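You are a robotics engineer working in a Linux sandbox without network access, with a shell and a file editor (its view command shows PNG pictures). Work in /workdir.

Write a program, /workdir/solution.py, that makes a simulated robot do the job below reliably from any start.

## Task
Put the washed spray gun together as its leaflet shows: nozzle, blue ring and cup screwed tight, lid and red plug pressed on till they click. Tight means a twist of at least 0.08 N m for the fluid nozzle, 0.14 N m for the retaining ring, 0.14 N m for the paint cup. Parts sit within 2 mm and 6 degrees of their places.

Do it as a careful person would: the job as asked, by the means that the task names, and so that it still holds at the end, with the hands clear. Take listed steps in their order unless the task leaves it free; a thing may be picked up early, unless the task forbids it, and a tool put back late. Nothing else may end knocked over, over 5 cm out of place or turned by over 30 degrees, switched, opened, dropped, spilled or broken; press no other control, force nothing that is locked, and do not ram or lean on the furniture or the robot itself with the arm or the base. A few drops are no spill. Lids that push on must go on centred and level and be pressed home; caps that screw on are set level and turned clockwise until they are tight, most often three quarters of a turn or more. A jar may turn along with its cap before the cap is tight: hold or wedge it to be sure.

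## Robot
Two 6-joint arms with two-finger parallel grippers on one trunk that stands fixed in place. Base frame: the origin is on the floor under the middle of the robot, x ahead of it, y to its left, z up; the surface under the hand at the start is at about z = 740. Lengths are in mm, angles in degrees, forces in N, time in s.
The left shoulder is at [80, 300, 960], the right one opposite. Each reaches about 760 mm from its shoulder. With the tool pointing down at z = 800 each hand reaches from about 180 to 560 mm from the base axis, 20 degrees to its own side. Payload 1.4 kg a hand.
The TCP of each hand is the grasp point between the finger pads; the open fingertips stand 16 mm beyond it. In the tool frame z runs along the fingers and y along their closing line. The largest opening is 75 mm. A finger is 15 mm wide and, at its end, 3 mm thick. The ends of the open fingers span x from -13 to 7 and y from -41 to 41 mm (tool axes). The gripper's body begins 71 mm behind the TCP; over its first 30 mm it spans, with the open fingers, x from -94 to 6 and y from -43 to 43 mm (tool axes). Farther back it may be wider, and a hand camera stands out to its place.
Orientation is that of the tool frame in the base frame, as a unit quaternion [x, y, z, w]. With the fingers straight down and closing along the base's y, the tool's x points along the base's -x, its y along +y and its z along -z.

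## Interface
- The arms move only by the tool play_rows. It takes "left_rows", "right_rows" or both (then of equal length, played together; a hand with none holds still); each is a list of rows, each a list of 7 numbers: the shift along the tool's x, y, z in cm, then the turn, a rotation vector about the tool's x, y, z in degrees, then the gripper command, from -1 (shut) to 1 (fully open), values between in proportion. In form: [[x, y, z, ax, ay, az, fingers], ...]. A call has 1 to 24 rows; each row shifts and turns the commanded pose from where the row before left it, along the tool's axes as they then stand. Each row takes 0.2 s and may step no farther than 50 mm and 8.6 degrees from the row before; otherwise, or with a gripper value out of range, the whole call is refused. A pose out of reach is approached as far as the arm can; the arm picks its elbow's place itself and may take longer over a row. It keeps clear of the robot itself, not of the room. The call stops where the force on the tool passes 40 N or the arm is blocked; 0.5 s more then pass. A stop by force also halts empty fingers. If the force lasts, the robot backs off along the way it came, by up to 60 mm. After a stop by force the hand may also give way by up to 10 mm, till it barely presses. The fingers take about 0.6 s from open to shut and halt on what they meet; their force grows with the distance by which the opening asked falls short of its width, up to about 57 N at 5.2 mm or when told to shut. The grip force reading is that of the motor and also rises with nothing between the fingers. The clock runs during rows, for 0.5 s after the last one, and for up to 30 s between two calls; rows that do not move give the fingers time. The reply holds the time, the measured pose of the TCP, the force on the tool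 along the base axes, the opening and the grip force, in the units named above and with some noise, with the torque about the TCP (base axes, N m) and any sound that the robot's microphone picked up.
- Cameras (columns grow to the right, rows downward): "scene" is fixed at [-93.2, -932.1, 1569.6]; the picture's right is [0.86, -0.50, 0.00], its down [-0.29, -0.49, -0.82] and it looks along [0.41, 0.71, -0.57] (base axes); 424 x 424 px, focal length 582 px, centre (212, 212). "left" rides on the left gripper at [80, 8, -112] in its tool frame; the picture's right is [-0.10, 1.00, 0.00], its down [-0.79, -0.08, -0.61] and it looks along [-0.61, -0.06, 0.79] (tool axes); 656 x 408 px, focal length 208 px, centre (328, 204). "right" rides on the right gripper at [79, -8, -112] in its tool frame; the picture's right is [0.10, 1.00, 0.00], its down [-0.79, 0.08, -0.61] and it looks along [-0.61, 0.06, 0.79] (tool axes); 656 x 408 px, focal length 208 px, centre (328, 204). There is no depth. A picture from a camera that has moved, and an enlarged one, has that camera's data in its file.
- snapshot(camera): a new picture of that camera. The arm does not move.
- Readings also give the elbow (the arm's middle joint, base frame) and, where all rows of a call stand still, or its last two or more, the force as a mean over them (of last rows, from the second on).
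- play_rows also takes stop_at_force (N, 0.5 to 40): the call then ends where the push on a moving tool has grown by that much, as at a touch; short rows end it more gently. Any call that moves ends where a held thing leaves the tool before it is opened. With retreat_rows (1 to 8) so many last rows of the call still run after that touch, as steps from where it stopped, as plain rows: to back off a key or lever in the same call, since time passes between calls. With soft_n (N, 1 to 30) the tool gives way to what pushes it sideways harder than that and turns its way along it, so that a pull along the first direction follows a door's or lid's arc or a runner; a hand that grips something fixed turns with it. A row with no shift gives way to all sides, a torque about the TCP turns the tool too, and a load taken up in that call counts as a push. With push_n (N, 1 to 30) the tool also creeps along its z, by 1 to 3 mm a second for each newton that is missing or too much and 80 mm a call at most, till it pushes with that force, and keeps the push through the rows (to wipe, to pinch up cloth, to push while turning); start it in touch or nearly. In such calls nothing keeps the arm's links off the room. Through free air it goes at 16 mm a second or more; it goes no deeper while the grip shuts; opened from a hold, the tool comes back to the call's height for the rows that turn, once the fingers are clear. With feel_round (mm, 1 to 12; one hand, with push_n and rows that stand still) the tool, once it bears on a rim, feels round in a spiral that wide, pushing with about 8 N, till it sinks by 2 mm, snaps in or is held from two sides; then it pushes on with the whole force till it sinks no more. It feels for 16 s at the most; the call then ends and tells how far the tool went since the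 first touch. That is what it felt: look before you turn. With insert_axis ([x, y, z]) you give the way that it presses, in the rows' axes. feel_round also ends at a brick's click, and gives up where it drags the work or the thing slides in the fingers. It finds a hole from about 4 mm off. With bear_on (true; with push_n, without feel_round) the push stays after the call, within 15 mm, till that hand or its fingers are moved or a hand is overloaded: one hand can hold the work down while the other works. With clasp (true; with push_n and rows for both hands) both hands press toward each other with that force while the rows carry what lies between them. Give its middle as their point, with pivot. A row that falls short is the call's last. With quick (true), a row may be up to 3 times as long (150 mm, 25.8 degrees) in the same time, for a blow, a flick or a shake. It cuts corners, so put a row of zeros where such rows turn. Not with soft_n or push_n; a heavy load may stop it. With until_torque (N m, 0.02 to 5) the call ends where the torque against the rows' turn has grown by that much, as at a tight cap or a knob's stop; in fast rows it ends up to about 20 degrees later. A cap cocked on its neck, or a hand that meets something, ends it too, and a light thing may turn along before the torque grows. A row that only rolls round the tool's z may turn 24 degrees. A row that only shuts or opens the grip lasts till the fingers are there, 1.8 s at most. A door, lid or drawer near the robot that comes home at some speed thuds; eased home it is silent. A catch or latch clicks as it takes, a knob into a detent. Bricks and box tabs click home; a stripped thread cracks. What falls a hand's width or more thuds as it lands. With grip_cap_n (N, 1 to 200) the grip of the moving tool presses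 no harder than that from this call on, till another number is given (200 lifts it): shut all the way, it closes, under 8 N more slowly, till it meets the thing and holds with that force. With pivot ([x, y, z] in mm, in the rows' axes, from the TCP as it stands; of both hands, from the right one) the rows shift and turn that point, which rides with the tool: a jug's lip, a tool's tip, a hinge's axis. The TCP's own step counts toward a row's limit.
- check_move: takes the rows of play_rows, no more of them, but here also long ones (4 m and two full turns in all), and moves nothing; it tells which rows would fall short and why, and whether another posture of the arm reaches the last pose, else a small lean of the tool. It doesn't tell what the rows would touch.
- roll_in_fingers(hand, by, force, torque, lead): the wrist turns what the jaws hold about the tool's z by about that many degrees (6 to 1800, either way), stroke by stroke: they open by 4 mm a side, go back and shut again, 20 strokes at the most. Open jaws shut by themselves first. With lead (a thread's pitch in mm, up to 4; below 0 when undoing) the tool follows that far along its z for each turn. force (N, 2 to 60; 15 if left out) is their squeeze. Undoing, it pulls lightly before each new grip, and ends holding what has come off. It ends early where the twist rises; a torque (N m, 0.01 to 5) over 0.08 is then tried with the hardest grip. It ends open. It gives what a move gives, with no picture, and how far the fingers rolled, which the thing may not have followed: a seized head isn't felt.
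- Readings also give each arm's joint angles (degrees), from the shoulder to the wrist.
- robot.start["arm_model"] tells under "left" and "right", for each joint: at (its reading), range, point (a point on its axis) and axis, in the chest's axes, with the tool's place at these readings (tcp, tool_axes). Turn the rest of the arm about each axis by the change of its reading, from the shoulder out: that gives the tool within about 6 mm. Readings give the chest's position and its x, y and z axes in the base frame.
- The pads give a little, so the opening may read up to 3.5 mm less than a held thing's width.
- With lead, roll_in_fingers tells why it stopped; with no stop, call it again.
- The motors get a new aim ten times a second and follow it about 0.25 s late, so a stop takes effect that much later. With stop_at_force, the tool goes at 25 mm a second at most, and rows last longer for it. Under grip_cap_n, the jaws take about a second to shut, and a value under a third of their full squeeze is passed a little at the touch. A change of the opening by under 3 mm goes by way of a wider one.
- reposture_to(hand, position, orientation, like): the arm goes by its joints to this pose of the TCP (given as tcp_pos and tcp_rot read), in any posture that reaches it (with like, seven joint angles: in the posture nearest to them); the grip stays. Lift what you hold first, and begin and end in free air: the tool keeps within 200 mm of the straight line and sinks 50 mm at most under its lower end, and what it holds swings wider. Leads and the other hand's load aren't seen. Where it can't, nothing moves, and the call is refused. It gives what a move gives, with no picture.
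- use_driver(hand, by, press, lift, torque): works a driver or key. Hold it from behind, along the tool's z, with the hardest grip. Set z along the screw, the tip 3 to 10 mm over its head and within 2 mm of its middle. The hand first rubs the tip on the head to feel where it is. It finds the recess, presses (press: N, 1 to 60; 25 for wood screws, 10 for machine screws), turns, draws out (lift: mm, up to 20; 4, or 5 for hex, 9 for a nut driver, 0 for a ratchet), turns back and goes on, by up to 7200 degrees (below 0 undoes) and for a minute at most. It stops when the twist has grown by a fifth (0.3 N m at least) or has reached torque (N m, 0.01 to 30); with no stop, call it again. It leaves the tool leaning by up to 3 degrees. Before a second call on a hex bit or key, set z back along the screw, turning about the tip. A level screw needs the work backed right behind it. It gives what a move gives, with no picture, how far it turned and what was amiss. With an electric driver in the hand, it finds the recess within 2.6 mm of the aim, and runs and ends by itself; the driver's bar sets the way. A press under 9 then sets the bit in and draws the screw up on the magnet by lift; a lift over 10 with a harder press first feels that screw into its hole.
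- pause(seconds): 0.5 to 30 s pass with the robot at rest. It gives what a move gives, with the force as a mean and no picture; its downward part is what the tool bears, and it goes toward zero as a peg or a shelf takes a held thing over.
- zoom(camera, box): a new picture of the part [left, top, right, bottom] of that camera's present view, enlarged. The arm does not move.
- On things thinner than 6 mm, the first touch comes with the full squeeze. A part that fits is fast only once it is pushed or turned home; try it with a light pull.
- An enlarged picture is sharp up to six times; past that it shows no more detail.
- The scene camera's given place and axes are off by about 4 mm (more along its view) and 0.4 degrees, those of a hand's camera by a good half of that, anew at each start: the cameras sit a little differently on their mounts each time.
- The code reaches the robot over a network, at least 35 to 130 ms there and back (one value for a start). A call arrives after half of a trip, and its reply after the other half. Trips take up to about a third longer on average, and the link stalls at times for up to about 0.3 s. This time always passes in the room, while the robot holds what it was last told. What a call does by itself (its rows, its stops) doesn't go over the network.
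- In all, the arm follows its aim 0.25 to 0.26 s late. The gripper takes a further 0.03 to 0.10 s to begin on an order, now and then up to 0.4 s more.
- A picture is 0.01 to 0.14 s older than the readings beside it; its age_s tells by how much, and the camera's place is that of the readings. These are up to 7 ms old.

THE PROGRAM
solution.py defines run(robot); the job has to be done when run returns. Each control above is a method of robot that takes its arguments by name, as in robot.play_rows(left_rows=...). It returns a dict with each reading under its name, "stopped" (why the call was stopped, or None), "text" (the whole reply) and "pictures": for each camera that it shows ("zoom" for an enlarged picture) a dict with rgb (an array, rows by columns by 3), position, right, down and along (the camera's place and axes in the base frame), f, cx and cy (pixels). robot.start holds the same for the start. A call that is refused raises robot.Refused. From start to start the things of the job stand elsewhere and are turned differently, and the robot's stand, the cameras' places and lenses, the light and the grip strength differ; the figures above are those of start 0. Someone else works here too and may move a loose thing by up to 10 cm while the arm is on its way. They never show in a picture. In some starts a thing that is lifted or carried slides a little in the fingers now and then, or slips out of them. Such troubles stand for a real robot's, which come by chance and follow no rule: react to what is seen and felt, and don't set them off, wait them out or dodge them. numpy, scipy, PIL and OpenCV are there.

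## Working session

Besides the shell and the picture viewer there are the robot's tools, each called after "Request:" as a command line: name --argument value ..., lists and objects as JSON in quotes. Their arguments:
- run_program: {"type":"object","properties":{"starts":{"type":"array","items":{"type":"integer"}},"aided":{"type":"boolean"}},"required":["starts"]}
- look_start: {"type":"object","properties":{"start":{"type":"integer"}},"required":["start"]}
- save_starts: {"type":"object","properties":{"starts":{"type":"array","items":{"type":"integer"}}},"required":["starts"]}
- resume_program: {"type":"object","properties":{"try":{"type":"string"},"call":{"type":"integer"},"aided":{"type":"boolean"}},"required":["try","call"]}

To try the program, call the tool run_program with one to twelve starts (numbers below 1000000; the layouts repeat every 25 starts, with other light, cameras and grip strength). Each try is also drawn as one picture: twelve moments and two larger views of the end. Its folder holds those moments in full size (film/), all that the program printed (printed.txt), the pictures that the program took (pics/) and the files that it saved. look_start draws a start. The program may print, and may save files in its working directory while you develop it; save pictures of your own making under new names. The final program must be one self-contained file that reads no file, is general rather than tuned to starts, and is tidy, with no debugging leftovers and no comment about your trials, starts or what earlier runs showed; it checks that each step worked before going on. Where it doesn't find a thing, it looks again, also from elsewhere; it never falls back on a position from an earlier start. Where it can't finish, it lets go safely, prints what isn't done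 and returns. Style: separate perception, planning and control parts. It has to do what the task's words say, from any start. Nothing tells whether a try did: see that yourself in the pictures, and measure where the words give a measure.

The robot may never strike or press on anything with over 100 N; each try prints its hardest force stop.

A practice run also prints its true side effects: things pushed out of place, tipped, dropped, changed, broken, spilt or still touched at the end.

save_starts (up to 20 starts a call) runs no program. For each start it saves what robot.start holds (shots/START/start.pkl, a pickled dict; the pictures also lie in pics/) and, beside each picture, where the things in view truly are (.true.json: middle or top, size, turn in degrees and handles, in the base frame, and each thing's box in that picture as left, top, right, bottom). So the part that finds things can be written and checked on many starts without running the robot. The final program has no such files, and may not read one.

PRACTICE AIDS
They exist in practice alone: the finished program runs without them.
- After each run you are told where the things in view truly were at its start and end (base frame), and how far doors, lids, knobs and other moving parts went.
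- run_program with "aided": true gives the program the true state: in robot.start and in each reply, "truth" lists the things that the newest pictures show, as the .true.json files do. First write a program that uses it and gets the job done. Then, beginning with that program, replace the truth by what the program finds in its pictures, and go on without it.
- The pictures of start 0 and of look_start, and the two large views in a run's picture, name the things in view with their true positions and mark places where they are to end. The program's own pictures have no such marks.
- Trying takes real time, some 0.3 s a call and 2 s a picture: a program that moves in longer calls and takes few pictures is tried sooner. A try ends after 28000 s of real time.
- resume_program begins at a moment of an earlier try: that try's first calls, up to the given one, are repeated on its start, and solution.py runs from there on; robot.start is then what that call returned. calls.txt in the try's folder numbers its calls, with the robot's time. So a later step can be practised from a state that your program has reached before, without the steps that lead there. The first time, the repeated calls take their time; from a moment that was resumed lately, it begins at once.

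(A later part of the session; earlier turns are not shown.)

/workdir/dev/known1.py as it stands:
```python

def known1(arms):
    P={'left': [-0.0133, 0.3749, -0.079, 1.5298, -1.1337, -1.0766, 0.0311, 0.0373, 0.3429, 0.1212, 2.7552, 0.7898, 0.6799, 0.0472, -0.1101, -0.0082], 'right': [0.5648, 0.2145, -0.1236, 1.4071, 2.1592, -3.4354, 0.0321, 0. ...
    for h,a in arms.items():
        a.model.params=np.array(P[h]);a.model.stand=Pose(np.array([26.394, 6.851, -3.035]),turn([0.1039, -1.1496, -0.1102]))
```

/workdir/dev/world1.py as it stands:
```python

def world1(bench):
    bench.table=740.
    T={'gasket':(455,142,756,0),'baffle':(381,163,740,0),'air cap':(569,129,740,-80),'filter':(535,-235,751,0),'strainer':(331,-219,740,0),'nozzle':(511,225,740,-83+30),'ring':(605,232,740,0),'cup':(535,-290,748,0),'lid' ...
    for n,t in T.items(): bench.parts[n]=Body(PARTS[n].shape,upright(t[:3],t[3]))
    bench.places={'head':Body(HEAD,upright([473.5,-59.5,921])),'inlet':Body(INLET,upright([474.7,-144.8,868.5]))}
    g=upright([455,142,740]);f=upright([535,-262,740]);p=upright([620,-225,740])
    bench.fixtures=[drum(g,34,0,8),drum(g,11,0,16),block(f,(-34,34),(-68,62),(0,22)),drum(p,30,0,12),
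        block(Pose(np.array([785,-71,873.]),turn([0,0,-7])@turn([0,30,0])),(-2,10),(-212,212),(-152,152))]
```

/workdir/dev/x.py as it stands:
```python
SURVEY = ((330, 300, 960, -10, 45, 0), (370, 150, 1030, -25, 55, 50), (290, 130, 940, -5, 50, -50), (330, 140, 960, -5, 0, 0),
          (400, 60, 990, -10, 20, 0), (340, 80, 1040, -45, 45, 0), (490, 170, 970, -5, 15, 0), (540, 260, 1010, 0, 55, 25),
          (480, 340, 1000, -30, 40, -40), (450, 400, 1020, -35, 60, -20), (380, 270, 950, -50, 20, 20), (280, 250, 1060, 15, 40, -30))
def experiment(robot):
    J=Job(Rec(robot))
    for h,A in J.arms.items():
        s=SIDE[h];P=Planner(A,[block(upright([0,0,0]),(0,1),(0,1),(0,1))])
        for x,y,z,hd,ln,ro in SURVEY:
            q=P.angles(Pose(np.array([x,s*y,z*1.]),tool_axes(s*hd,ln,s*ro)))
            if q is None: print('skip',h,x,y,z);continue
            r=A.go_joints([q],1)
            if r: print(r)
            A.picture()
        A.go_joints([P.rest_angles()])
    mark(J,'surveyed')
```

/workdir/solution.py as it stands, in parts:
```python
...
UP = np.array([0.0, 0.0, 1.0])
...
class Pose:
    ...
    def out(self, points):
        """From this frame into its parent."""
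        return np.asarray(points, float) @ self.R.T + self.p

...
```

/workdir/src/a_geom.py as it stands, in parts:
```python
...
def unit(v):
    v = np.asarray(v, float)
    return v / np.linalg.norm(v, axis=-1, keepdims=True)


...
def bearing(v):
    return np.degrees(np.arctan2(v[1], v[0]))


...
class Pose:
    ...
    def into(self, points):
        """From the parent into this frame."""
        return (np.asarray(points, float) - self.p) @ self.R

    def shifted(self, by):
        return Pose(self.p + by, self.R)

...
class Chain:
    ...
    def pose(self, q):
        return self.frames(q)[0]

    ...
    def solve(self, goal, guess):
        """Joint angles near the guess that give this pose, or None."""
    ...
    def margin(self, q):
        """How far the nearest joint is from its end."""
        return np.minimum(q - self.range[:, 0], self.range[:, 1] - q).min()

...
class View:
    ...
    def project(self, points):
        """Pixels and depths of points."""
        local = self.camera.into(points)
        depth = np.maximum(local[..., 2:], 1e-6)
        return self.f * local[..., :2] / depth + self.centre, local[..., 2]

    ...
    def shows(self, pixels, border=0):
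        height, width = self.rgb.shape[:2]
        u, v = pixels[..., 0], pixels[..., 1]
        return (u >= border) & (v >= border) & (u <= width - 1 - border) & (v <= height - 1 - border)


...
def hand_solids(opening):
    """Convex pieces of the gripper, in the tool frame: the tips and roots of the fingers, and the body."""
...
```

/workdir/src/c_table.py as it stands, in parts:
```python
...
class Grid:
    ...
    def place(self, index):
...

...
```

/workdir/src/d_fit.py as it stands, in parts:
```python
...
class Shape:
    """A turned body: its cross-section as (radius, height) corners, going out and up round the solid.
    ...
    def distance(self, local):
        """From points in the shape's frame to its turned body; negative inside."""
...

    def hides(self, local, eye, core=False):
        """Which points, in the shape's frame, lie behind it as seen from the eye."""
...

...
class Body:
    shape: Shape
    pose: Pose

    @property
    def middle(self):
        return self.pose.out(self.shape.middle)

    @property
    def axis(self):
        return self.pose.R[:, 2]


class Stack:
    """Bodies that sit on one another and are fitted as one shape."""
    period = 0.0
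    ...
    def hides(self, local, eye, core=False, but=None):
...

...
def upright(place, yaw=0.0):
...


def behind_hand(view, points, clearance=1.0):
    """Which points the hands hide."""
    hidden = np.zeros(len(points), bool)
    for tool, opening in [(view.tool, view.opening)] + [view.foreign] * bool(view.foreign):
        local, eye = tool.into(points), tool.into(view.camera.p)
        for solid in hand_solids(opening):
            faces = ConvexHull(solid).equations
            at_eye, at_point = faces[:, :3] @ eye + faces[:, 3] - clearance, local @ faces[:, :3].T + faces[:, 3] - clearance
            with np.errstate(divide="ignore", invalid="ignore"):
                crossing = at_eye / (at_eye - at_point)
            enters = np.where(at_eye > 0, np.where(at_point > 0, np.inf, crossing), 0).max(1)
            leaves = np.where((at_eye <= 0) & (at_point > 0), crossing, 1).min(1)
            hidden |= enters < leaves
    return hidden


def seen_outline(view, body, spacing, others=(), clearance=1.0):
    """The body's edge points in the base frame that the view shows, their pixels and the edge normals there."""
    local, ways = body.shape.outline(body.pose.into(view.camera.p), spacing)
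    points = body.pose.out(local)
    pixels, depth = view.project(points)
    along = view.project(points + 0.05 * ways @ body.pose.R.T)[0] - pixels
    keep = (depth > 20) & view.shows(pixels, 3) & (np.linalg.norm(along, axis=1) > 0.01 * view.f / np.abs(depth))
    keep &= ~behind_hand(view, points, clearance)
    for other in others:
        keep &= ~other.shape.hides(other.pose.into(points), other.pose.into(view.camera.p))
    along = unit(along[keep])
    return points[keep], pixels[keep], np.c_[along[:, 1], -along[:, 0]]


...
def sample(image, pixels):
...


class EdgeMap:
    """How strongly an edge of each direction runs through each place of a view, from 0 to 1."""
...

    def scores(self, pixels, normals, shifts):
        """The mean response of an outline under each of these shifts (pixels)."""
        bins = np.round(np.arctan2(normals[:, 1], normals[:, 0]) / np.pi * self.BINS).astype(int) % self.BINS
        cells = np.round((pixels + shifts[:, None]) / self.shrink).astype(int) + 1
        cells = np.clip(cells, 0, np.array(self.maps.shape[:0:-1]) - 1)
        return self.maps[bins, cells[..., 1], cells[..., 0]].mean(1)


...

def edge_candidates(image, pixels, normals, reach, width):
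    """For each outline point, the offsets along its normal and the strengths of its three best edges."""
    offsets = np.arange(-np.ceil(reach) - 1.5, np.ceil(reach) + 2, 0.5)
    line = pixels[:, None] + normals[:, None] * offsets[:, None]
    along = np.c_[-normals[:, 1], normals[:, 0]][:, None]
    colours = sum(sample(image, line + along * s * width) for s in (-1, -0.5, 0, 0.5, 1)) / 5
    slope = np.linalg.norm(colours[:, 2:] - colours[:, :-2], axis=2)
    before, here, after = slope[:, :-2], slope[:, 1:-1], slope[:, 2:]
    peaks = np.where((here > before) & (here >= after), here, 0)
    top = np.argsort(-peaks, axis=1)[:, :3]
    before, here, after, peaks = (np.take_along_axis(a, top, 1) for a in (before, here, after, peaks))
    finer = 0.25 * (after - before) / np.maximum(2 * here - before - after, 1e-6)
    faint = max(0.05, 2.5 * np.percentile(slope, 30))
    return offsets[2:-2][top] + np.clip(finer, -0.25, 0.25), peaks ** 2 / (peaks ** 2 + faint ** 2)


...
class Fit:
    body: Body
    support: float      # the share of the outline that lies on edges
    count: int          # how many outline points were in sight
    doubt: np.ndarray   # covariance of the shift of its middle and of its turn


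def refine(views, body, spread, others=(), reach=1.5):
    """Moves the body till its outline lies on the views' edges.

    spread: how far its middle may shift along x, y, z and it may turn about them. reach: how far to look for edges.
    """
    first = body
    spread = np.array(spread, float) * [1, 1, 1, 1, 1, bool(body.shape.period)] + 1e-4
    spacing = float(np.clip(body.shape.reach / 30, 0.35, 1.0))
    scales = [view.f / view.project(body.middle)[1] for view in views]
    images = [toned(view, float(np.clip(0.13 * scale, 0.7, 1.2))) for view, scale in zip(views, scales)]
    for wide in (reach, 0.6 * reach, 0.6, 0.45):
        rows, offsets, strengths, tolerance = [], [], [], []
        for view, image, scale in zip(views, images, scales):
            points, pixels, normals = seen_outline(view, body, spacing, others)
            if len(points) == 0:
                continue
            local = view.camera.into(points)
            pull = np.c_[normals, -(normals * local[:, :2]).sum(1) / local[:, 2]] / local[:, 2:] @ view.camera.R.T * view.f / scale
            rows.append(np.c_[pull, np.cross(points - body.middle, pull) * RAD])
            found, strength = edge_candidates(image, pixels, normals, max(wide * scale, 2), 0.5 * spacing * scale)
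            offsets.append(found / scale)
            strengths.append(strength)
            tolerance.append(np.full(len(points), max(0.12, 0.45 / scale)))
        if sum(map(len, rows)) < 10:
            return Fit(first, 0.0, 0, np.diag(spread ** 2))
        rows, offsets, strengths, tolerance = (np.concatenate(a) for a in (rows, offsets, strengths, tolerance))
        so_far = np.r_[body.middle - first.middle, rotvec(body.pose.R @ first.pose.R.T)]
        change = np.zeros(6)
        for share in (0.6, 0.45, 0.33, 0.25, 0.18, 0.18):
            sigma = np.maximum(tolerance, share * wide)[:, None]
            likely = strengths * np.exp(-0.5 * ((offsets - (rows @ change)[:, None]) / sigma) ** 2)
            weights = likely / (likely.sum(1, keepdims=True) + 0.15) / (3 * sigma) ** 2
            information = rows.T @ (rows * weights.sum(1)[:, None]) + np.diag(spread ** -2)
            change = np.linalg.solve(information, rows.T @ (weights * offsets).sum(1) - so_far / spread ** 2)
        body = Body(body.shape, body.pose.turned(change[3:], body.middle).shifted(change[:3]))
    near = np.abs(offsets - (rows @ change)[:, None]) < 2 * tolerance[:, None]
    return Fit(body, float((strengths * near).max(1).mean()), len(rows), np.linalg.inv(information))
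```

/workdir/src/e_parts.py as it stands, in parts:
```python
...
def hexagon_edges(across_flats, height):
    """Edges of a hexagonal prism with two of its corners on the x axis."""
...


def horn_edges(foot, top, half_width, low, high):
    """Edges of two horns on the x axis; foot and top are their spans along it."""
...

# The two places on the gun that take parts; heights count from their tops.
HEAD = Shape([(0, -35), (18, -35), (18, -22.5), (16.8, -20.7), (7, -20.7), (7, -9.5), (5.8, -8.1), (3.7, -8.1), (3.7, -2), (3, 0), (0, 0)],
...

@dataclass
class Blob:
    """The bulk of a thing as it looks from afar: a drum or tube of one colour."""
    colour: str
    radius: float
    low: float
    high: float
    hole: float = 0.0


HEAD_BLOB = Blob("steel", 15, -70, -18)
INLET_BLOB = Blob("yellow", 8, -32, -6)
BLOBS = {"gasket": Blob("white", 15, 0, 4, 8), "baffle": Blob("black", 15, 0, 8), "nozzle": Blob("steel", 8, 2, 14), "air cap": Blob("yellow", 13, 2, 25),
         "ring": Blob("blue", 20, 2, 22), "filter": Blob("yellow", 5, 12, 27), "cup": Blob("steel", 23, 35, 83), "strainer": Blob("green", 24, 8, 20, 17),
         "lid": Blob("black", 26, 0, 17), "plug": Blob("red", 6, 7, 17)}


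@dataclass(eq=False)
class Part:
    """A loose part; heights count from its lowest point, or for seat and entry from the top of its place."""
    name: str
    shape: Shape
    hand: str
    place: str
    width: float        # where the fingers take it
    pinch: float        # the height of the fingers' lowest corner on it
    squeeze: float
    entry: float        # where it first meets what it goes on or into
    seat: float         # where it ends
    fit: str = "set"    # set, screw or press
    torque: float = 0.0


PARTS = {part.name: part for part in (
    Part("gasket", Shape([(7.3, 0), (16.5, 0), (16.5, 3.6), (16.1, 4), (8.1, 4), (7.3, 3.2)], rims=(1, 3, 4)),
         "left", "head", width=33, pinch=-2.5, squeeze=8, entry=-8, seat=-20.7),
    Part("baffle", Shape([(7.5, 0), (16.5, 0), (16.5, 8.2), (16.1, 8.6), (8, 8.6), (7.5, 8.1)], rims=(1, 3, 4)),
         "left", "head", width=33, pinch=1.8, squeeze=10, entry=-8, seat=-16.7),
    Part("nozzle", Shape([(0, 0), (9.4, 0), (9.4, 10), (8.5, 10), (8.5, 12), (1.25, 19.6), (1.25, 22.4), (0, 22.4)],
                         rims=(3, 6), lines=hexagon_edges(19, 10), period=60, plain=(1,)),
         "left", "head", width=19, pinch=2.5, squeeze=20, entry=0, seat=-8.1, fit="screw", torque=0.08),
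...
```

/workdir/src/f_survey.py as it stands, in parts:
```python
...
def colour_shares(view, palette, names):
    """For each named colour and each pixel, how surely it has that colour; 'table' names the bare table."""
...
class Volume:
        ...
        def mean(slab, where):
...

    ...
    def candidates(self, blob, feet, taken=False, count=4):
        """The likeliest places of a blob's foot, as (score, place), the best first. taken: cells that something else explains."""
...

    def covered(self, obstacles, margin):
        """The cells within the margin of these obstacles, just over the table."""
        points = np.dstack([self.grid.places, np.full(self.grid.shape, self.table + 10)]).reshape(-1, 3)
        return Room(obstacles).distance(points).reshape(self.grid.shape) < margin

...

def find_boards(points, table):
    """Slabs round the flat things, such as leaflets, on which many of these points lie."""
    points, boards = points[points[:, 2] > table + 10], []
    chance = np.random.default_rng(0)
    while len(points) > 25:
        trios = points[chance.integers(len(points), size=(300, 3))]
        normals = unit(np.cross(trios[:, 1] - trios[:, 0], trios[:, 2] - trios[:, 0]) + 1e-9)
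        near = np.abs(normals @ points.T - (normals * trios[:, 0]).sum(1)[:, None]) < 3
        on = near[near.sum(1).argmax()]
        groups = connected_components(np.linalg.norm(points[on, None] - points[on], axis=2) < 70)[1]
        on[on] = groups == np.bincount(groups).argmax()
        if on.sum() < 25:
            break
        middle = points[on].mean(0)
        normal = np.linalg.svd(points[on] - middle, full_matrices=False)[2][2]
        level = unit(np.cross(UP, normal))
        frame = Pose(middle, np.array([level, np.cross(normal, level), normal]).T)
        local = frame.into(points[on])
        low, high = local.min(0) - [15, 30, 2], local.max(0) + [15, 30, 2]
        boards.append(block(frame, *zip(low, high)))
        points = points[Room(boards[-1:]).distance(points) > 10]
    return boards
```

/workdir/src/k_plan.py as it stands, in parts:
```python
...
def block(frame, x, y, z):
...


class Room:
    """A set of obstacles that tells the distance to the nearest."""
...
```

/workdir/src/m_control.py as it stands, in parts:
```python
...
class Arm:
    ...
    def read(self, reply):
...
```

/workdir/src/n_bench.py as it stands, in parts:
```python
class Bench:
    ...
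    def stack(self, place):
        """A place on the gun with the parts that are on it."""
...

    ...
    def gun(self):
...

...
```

View /tmp/m.png

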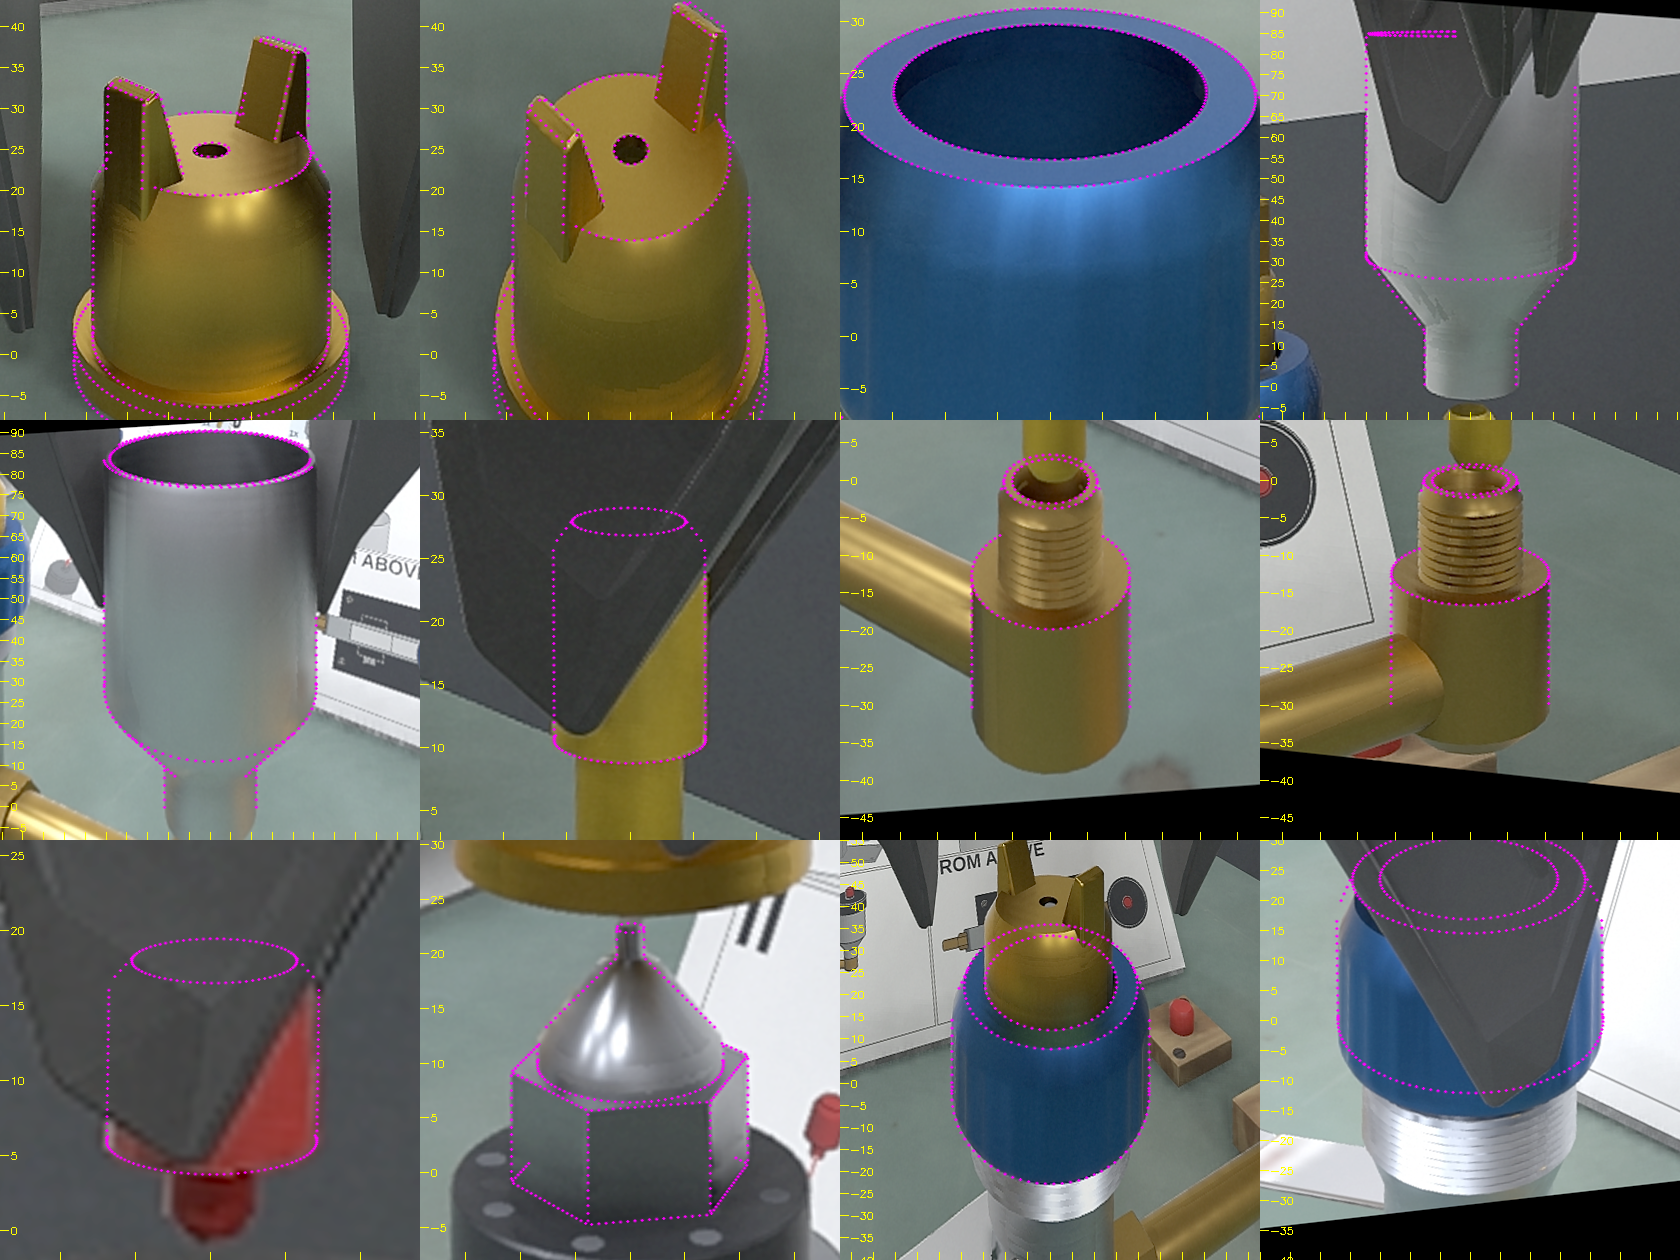

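```bash
cd /workdir && mkdir -p old && cp -r src old/src_023 && python3 - <<'EOF'
import re
# ---------------- outline fitting
s=open('src/d_fit.py').read()
a=s.index('def behind_hand');b=s.index('def seen_outline')
s=s[:a]+'''def hand_hides(tool, opening, eye, points, clearance=1.0):
    """Which points a hand hides from the eye."""
    hidden = np.zeros(len(points), bool)
    local, eye = tool.into(points), tool.into(eye)
    for solid in hand_solids(opening):
        faces = ConvexHull(solid).equations
        at_eye, at_point = faces[:, :3] @ eye + faces[:, 3] - clearance, local @ faces[:, :3].T + faces[:, 3] - clearance
        with np.errstate(divide="ignore", invalid="ignore"):
            crossing = at_eye / (at_eye - at_point)
        enters = np.where(at_eye > 0, np.where(at_point > 0, np.inf, crossing), 0).max(1)
        leaves = np.where((at_eye <= 0) & (at_point > 0), crossing, 1).min(1)
        hidden |= enters < leaves
    return hidden


def in_sight(view, points, others=()):
    """Which points are in the picture, hidden neither by a hand nor by these other bodies."""
    pixels, depth = view.project(points)
    seen = (depth > 20) & view.shows(pixels, 3)
    for tool, opening in [(view.tool, view.opening)] + [view.foreign] * bool(view.foreign):
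        seen &= ~hand_hides(tool, opening, view.camera.p, points)
    for other in others:
        seen &= ~other.shape.hides(other.pose.into(points), other.pose.into(view.camera.p))
    return seen


'''+s[b:]
s=s.replace('def seen_outline(view, body, spacing, others=(), clearance=1.0):','def seen_outline(view, body, spacing, others=()):')
a=s.index('    keep = (depth > 20) & view.shows(pixels, 3) & (np');b=s.index('    along = unit(along[keep])')
s=s[:a]+'    keep = in_sight(view, points, others) & (np.linalg.norm(along, axis=1) > 0.01 * view.f / np.abs(depth))\n'+s[b:]
a=s.index('    def scores(self, pixels');b=s.index('def edge_candidates')
s=s[:a]+'''    def response(self, pixels, normals, moves):
        """The summed response of an outline under each of these moves (pixels)."""
        bins = np.round(np.arctan2(normals[:, 1], normals[:, 0]) / np.pi * self.BINS).astype(int) % self.BINS
        steps, index = np.unique(np.round(moves / self.shrink) @ [1, 1j], return_inverse=True)
        cells = np.round(pixels / self.shrink + np.c_[steps.real, steps.imag][:, None]).astype(int) + 1
        cells = np.clip(cells, 0, np.array(self.maps.shape[:0:-1]) - 1)
        return self.maps[bins, cells[..., 1], cells[..., 0]].sum(1)[index]


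def search(views, bodies, spans, others=()):
    """The best of these trial bodies, moved by up to the spans along x, y and z to where its outline meets the most edges."""
    cell = float(np.clip(bodies[0].shape.reach / 28, 0.35, 1.0))
    maps = [EdgeMap(view, cell * view.f / max(view.project(bodies[0].middle)[1], 20)) for view in views]
    shifts = np.stack(np.meshgrid(*[cell * np.arange(-int(span / cell), int(span / cell) + 1) for span in spans]), -1).reshape(-1, 3)
    far = ((shifts / (np.array(spans) + 1e-6)) ** 2).sum(1)
    shifts, far = shifts[far <= 1], far[far <= 1]
    best, best_score = bodies[0], 0.0
    for body in bodies:
        total, count = np.zeros(len(shifts)), 0
        for view, edges in zip(views, maps):
            _, pixels, normals = seen_outline(view, body, 2.5 * cell, others)
            total += edges.response(pixels, normals, view.project(body.middle + shifts)[0] - view.project(body.middle)[0])
            count += len(pixels)
        scores = total / max(count, 20) - 0.03 * far
        if scores.max() > best_score:
            best, best_score = Body(body.shape, body.pose.shifted(shifts[scores.argmax()])), scores.max()
    return best


'''+s[b:]
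s=s.replace('''    @property
    def axis(self):
        return self.pose.R[:, 2]
''','''    @property
    def axis(self):
        return self.pose.R[:, 2]

    @property
    def yaw(self):
        return bearing(self.pose.R[:, 0])

    def turned(self, by):
        return Body(self.shape, self.pose.turned(by, self.middle))
''')
s=s.replace("scales = [view.f / view.project(body.middle)[1] for view in views]","scales = [view.f / max(view.project(body.middle)[1], 20) for view in views]")
open('src/d_fit.py','w').write(s)

# ---------------- parts
s=open('src/e_parts.py').read()
a=s.index('# The two places on the gun')
s=s[:a]+'''@dataclass
class Blob:
    """The bulk of a thing as it looks from afar: a drum or tube of one colour."""
    colour: str
    radius: float
    low: float
    high: float
    hole: float = 0.0


# The two places on the gun that take parts; heights count from their tops.
HEAD = Shape([(0, -35), (18, -35), (18, -22.5), (16.8, -20.7), (7, -20.7), (7, -9.5), (5.8, -8.1), (3.7, -8.1), (3.7, -2), (3, 0), (0, 0)],
             rims=(3, 4, 6, 9), plain=(1, 7))
INLET = Shape([(0, -32), (10.5, -32), (10.5, -12.2), (6.7, -12.2), (6.7, -2), (6.2, 0), (5.1, 0), (4.6, -0.5), (4.6, -14), (0, -14)],
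              rims=(1, 2, 5, 6), plain=(3,))
HEAD_BLOB, INLET_BLOB = Blob("steel", 15, -70, -18), Blob("yellow", 8, -32, -6)
HEAD_HEIGHT = 181.0                 # of the gun on its stand
INLET_FROM_HEAD = (85.0, -52.5)     # how far aside and how much higher


@dataclass(eq=False)
class Part:
    """A loose part. Heights on it count from its lowest point, heights on the gun from the top of its place."""
    name: str
    shape: Shape
    blob: Blob
    place: str
    width: float        # where the fingers take it
    pinch: float        # the height of the fingers' lowest corner on it
    squeeze: float      # N
    entry: float        # where it first meets what it goes on or into
    rest: float         # how far it can be lowered
    seat: float         # where it ends
    fit: str = "set"    # set, screw or press
    torque: float = 0.0                 # N m; well over what makes it tight, since friction blurs the reading
    holder: tuple = (0.0, 0.0)          # how high it stands in its holder, and the height of that holder


PARTS = {part.name: part for part in (      # in the leaflet's order
    Part("gasket", Shape([(7.3, 0), (16.5, 0), (16.5, 3.6), (16.1, 4), (8.1, 4), (7.3, 3.2)], rims=(1, 3, 4)),
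         Blob("white", 15, 0, 4, hole=8), "head", width=33, pinch=-2.5, squeeze=8, entry=-8, rest=-17.5, seat=-20.7, holder=(16, 8)),
    Part("baffle", Shape([(7.5, 0), (16.5, 0), (16.5, 8.2), (16.1, 8.6), (8, 8.6), (7.5, 8.1)], rims=(1, 3, 4)),
         Blob("black", 15, 0, 8), "head", width=33, pinch=1.8, squeeze=15, entry=-8, rest=-16.7, seat=-16.7),
    Part("nozzle", Shape([(0, 0), (9.4, 0), (9.4, 10), (8.5, 10), (8.5, 12), (1.25, 19.6), (1.25, 22.4), (0, 22.4)],
                         rims=(3, 6), lines=hexagon_edges(19, 10), period=60, plain=(1,)),
         Blob("steel", 8, 2, 14), "head", width=19, pinch=2.5, squeeze=20, entry=0, rest=-5, seat=-8.1, fit="screw", torque=0.3),
    Part("air cap", Shape([(2.1, 0), (16.5, 0), (16.5, 3), (14.3, 3), (14.3, 21), (12, 25), (2.1, 25)], rims=(1, 2, 5, 6), soft=(4,),
                          lines=horn_edges((7.3, 13.4), (10.9, 13.2), 3.4, 25, 35.2), period=180,
                          blocks=(((8.3, -3.4, 25), (13.2, 3.4, 35.2)), ((-13.2, -3.4, 25), (-8.3, 3.4, 35.2)))),
         Blob("yellow", 13, 2, 25), "head", width=28.6, pinch=6, squeeze=15, entry=4, rest=-8.1, seat=-8.1),
    Part("ring", Shape([(18.5, 0), (21.1, 0), (22, 0.9), (22, 18.1), (19.35, 24), (14.8, 24), (14.8, 21), (18.5, 21)], rims=(2, 4, 5), soft=(3,)),
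         Blob("blue", 20, 2, 22), "head", width=44, pinch=4, squeeze=20, entry=-4, rest=-21, seat=-25, fit="screw", torque=0.42),
    Part("filter", Shape([(0, 0), (2.9, 0), (4.25, 2), (4.25, 10.7), (6, 10.7), (6, 26), (4.5, 28), (0, 28)], rims=(4, 6), soft=(1, 2)),
         Blob("yellow", 5, 12, 27), "inlet", width=12, pinch=14, squeeze=10, entry=0, rest=-10.7, seat=-10.7, holder=(11, 22)),
    Part("cup", Shape([(9, 0), (11, 0), (11, 14), (25, 32), (25, 85), (23.7, 85), (23.7, 32), (9, 14)], rims=(1, 4, 5), soft=(3,)),
         Blob("steel", 23, 35, 83), "inlet", width=50, pinch=45, squeeze=20, entry=0, rest=-9, seat=-12.2, fit="screw", torque=0.42, holder=(8, 22)),
    Part("strainer", Shape([(0, 0), (20, 0), (21.5, 2), (21.5, 12), (25, 12), (25, 21), (18.9, 21), (18.9, 2), (0, 2)], rims=(2, 4, 5, 6)),
         Blob("green", 24, 8, 20, hole=17), "inlet", width=50, pinch=13.5, squeeze=12, entry=72.8, rest=60.8, seat=60.8),
    Part("lid", Shape([(25.5, 0), (28.5, 0), (28.5, 15.9), (26, 18.5), (7, 18.5), (7, 22), (3.9, 22), (3, 21), (3, 15), (25.5, 15)],
                      rims=(1, 2, 3, 4, 5, 6)),
         Blob("black", 26, 0, 17), "inlet", width=57, pinch=3, squeeze=25, entry=81.8, rest=67.8, seat=66.4, fit="press"),
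    Part("plug", Shape([(0, 0), (1.8, 0), (3.05, 1.5), (3.05, 6), (7, 6), (7, 16.3), (5.5, 18), (0, 18)], rims=(4, 6), soft=(2,)),
         Blob("red", 6, 7, 17), "inlet", width=14, pinch=8, squeeze=20, entry=88.4, rest=83.4, seat=82.4, fit="press", holder=(6, 12)),
)}
'''
open('src/e_parts.py','w').write(s)

# ---------------- survey
s=open('src/f_survey.py').read()
a=s.index('    def covered(self');b=s.index('def find_boards')
s=s[:a]+'''    def covered(self, obstacles, margin, heights=(10,)):
        """The cells over which, at one of these heights, an obstacle is within the margin."""
        cells = np.zeros(self.grid.shape, bool)
        for obstacle, height in itertools.product(obstacles, heights):
            points = np.dstack([self.grid.places, np.full(self.grid.shape, self.table + height)]).reshape(-1, 3)
            cells |= Room([obstacle]).distance(points).reshape(self.grid.shape) < margin
        return cells

    def guesses(self, parts, taken):
        """For each part, the places where it may stand, the likeliest first. taken: cells that something else explains."""
        hidden = np.pad(np.uint8(self.hidden()[1]), 20, mode="edge")
        large = cv2.dilate(cv2.erode(hidden, np.ones((27, 27), np.uint8)), np.ones((39, 39), np.uint8))[20:-20, 20:-20] > 0
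        taken, found = taken | large, {}
        for part in sorted(parts, key=lambda p: (p.blob.colour == "steel", -p.blob.radius)):
            found[part.name] = [place for _, place in self.candidates(part.blob, np.unique([part.holder[0], 0.0]), taken)]
            taken = taken | (np.linalg.norm(self.grid.places - found[part.name][0][:2], axis=2) < part.shape.radius + 3)
        return found

    def clutter(self, explained):
        """Boxes round whatever else hides the table from all sides."""
        hidden = self.hidden()
        footprint = cv2.morphologyEx(np.uint8(hidden[1] & ~explained), cv2.MORPH_OPEN, np.ones((3, 3), np.uint8))
        count, labels = cv2.connectedComponents(footprint)
        boxes = []
        for cells in (labels == n for n in range(1, count)):
            middle, size, yaw = cv2.minAreaRect(np.float32(self.grid.places[cells]))
            height = min(30, self.grid.cell * np.cumprod(hidden[:, cells].mean(1) > 0.5).sum())
            if cells.sum() >= 20 and np.prod(size) < 2 * cells.sum() * self.grid.cell ** 2:
                x, y = np.array(size) / 2 + 2
                boxes.append(block(upright([*middle, self.table], yaw), (-x, x), (-y, y), (0, height)))
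        return boxes


'''+s[b:]
open('src/f_survey.py','w').write(s)
EOF
cat > src/g_close.py <<'EOF'


# =====================================================================================
# Perception: close looks
# =====================================================================================

FAIR_SUPPORT = 0.42     # the share of an outline that has to lie on edges


def colour_match(view, palette, part, body, others):
    """The share of the part's bulk that has its colour."""
    blob, angles = part.blob, np.radians(np.arange(0, 360, 20))
    points = body.pose.out([(r * np.cos(a), r * np.sin(a), z) for a in angles
                            for r in np.linspace(max(blob.hole, blob.radius / 2), blob.radius, 3) for z in np.linspace(blob.low, blob.high, 4)])
    points = points[in_sight(view, points, others)]
    if len(points) < 10:
        return 0.0
    return float(sample(colour_shares(view, palette, [blob.colour])[0], view.project(points)[0][None]).mean())


def spot_part(view, palette, part, guess, span, yaws, others):
    """The part where it stands within the span of the guess and is turned by about one of these yaws; or None."""
    body = search([view], [guess.turned(UP * yaw) for yaw in yaws], (span, span, 0), others)
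    body = search([view], [body], (2, 2, 0), others)
    fit = refine([view], body, [2, 2, 1, 0, 0, 5], others)
    if fit.support > FAIR_SUPPORT and fit.count > 60 and colour_match(view, palette, part, fit.body, others) > 0.25:
        return fit.body
    return None


def spot_place(views, shape, guess):
    """A place on the gun, from views on both sides of it."""
    body = search(views, [Body(shape, upright(guess))], (16, 16, 10))
    fits = [refine([view], search([view], [body], (2, 2, 2)), [1, 1, 1, 0, 0, 0]) for view in views]
    middles = np.array([fit.body.middle for fit in fits])
    rays = unit(middles - [view.camera.p for view in views])
    firm = np.eye(3) - 0.97 * rays[:, :, None] * rays[:, None]
    middle = np.linalg.solve(firm.sum(0), (firm @ middles[..., None]).sum(0))[:, 0]
    return Fit(Body(shape, upright(middle - shape.middle)), min(fit.support for fit in fits), min(fit.count for fit in fits), None)


def anchor(view, place, others):
    """Corrects the view so that it shows the place where that is known to be."""
    fit = refine([view], search([view], [place], (5, 5, 6), others), [1, 1, 1, 0, 0, 0], others, reach=1.0)
    if fit.support > FAIR_SUPPORT and fit.count > 30:
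        view.camera, view.tool = (pose.shifted(place.pose.p - fit.body.pose.p) for pose in (view.camera, view.tool))
        return True
    return False


def relate(views, place, trials, spans, others):
    """Fits a part, which is about as one of the trial bodies, relative to its place on the gun."""
    for view in views:
        anchor(view, place, others + trials[:1])
    others = others + [place]
    fits = [refine(views, body, [2, 2, 2, 3, 3, 5], others, reach=2.0) for body in (trials[0], search(views, trials, spans, others))]
    return fits[1] if fits[1].support > fits[0].support + 0.03 else fits[0]
EOF
python3 - <<'EOF'
s=open('/workdir/src/d_fit.py').read()
s=s.replace("    doubt: np.ndarray   # covariance of the shift of its middle and of its turn\n","")
s=s.replace("return Fit(first, 0.0, 0, np.diag(spread ** 2))","return Fit(first, 0.0, 0)").replace(", len(rows), np.linalg.inv(information))",", len(rows))")
open('/workdir/src/d_fit.py','w').write(s)
s=open('/workdir/src/g_close.py').read()
s=s.replace("min(fit.count for fit in fits), None)","min(fit.count for fit in fits))")
open('/workdir/src/g_close.py','w').write(s)
EOF
```

```text
(no output)
```

```bash
cd /workdir && ls -la . src dev && wc -l src/* dev/* && cat build.sh
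```

```text
.:
total 120
drwxr-xr-x 10 agent agent  4096 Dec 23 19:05 .
drwxr-xr-x 22 root  root   4096 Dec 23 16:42 ..
-rw-r--r--  1 agent agent   176 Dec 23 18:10 build.sh
drwxr-xr-x  2 agent agent  4096 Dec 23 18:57 cache
drwxr-xr-x  2 agent agent  4096 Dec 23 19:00 dev
drwxr-xr-x  3 agent agent  4096 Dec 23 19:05 old
drwxr-xr-x  2 agent agent  4096 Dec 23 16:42 pics
drwxr-xr-x 36 agent agent  4096 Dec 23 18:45 runs
drwxr-xr-x 14 agent agent  4096 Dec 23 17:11 shots
-rw-r--r--  1 agent agent 73732 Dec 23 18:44 solution.py
drwxr-xr-x  2 agent agent  4096 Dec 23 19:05 src
drwxr-xr-x  3 agent agent  4096 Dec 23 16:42 start0

dev:
total 128
drwxr-xr-x  2 agent agent 4096 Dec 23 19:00 .
drwxr-xr-x 10 agent agent 4096 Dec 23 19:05 ..
-rw-r--r--  1 agent agent 1932 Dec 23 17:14 base.py
-rw-r--r--  1 agent agent  650 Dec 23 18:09 calls.py
-rw-r--r--  1 agent agent  874 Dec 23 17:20 cam.py
-rw-r--r--  1 agent agent 4058 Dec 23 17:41 dims.py
-rw-r--r--  1 agent agent  558 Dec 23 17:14 e1.py
-rw-r--r--  1 agent agent 1593 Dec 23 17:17 e2.py
-rw-r--r--  1 agent agent 1459 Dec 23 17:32 e3.py
-rw-r--r--  1 agent agent 1295 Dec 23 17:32 e3run.py
-rw-r--r--  1 agent agent  740 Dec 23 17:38 e4run.py
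-rw-r--r--  1 agent agent  822 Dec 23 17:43 e5run.py
-rw-r--r--  1 agent agent 1444 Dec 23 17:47 e6run.py
-rw-r--r--  1 agent agent  687 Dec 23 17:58 e7run.py
-rw-r--r--  1 agent agent 1529 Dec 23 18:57 feas.py
-rw-r--r--  1 agent agent 2450 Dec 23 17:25 fit.py
-rw-r--r--  1 agent agent 1550 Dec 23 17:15 kin.py
-rw-r--r--  1 agent agent  468 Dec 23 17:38 known1.py
-rw-r--r--  1 agent agent 2635 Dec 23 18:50 lib.py
-rw-r--r--  1 agent agent  666 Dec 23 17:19 mont.py
-rw-r--r--  1 agent agent 1366 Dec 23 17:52 plot.py
-rw-r--r--  1 agent agent  628 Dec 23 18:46 prep.py
-rw-r--r--  1 agent agent  512 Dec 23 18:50 prep2.py
-rw-r--r--  1 agent agent 2004 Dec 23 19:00 prof.py
-rw-r--r--  1 agent agent 3619 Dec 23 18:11 rec.py
-rw-r--r--  1 agent agent 5659 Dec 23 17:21 sfm.py
-rw-r--r--  1 agent agent  265 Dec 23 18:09 shots.py
-rw-r--r--  1 agent agent  377 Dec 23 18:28 track.py
-rw-r--r--  1 agent agent  790 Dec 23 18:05 world1.py
-rw-r--r--  1 agent agent  855 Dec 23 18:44 x.py
-rw-r--r--  1 agent agent 2267 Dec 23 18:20 x0.py

src:
total 116
drwxr-xr-x  2 agent agent  4096 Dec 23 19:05 .
drwxr-xr-x 10 agent agent  4096 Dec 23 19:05 ..
-rw-r--r--  1 agent agent 10112 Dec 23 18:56 a_geom.py
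-rw-r--r--  1 agent agent  8129 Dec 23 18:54 b_calib.py
-rw-r--r--  1 agent agent  4762 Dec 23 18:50 c_table.py
-rw-r--r--  1 agent agent 15120 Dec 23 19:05 d_fit.py
-rw-r--r--  1 agent agent  5752 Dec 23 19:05 e_parts.py
-rw-r--r--  1 agent agent  8912 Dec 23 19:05 f_survey.py
-rw-r--r--  1 agent agent  2991 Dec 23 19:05 g_close.py
-rw-r--r--  1 agent agent 12356 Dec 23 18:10 k_plan.py
-rw-r--r--  1 agent agent  9400 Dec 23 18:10 m_control.py
-rw-r--r--  1 agent agent  1140 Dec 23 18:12 n_bench.py
-rw-r--r--  1 agent agent  5799 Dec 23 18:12 p_job.py
   269 src/a_geom.py
   141 src/b_calib.py
    90 src/c_table.py
   293 src/d_fit.py
    89 src/e_parts.py
   153 src/f_survey.py
    57 src/g_close.py
   243 src/k_plan.py
   184 src/m_control.py
    27 src/n_bench.py
   107 src/p_job.py
    44 dev/base.py
     8 dev/calls.py
    18 dev/cam.py
    50 dev/dims.py
    11 dev/e1.py
    31 dev/e2.py
    25 dev/e3.py
    17 dev/e3run.py
    13 dev/e4run.py
    14 dev/e5run.py
    23 dev/e6run.py
    14 dev/e7run.py
    21 dev/feas.py
    38 dev/fit.py
    35 dev/kin.py
     5 dev/known1.py
    42 dev/lib.py
    13 dev/mont.py
    20 dev/plot.py
     8 dev/prep.py
     8 dev/prep2.py
    24 dev/prof.py
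    62 dev/rec.py
    93 dev/sfm.py
     5 dev/shots.py
     7 dev/track.py
     9 dev/world1.py
    15 dev/x.py
    39 dev/x0.py
  2365 total
cd /workdir; cat src/*.py dev/rec.py dev/known1.py dev/world1.py dev/x0.py ${1:-dev/x.py} > solution.py; python3 -c "import ast;ast.parse(open('/workdir/solution.py').read())"
```

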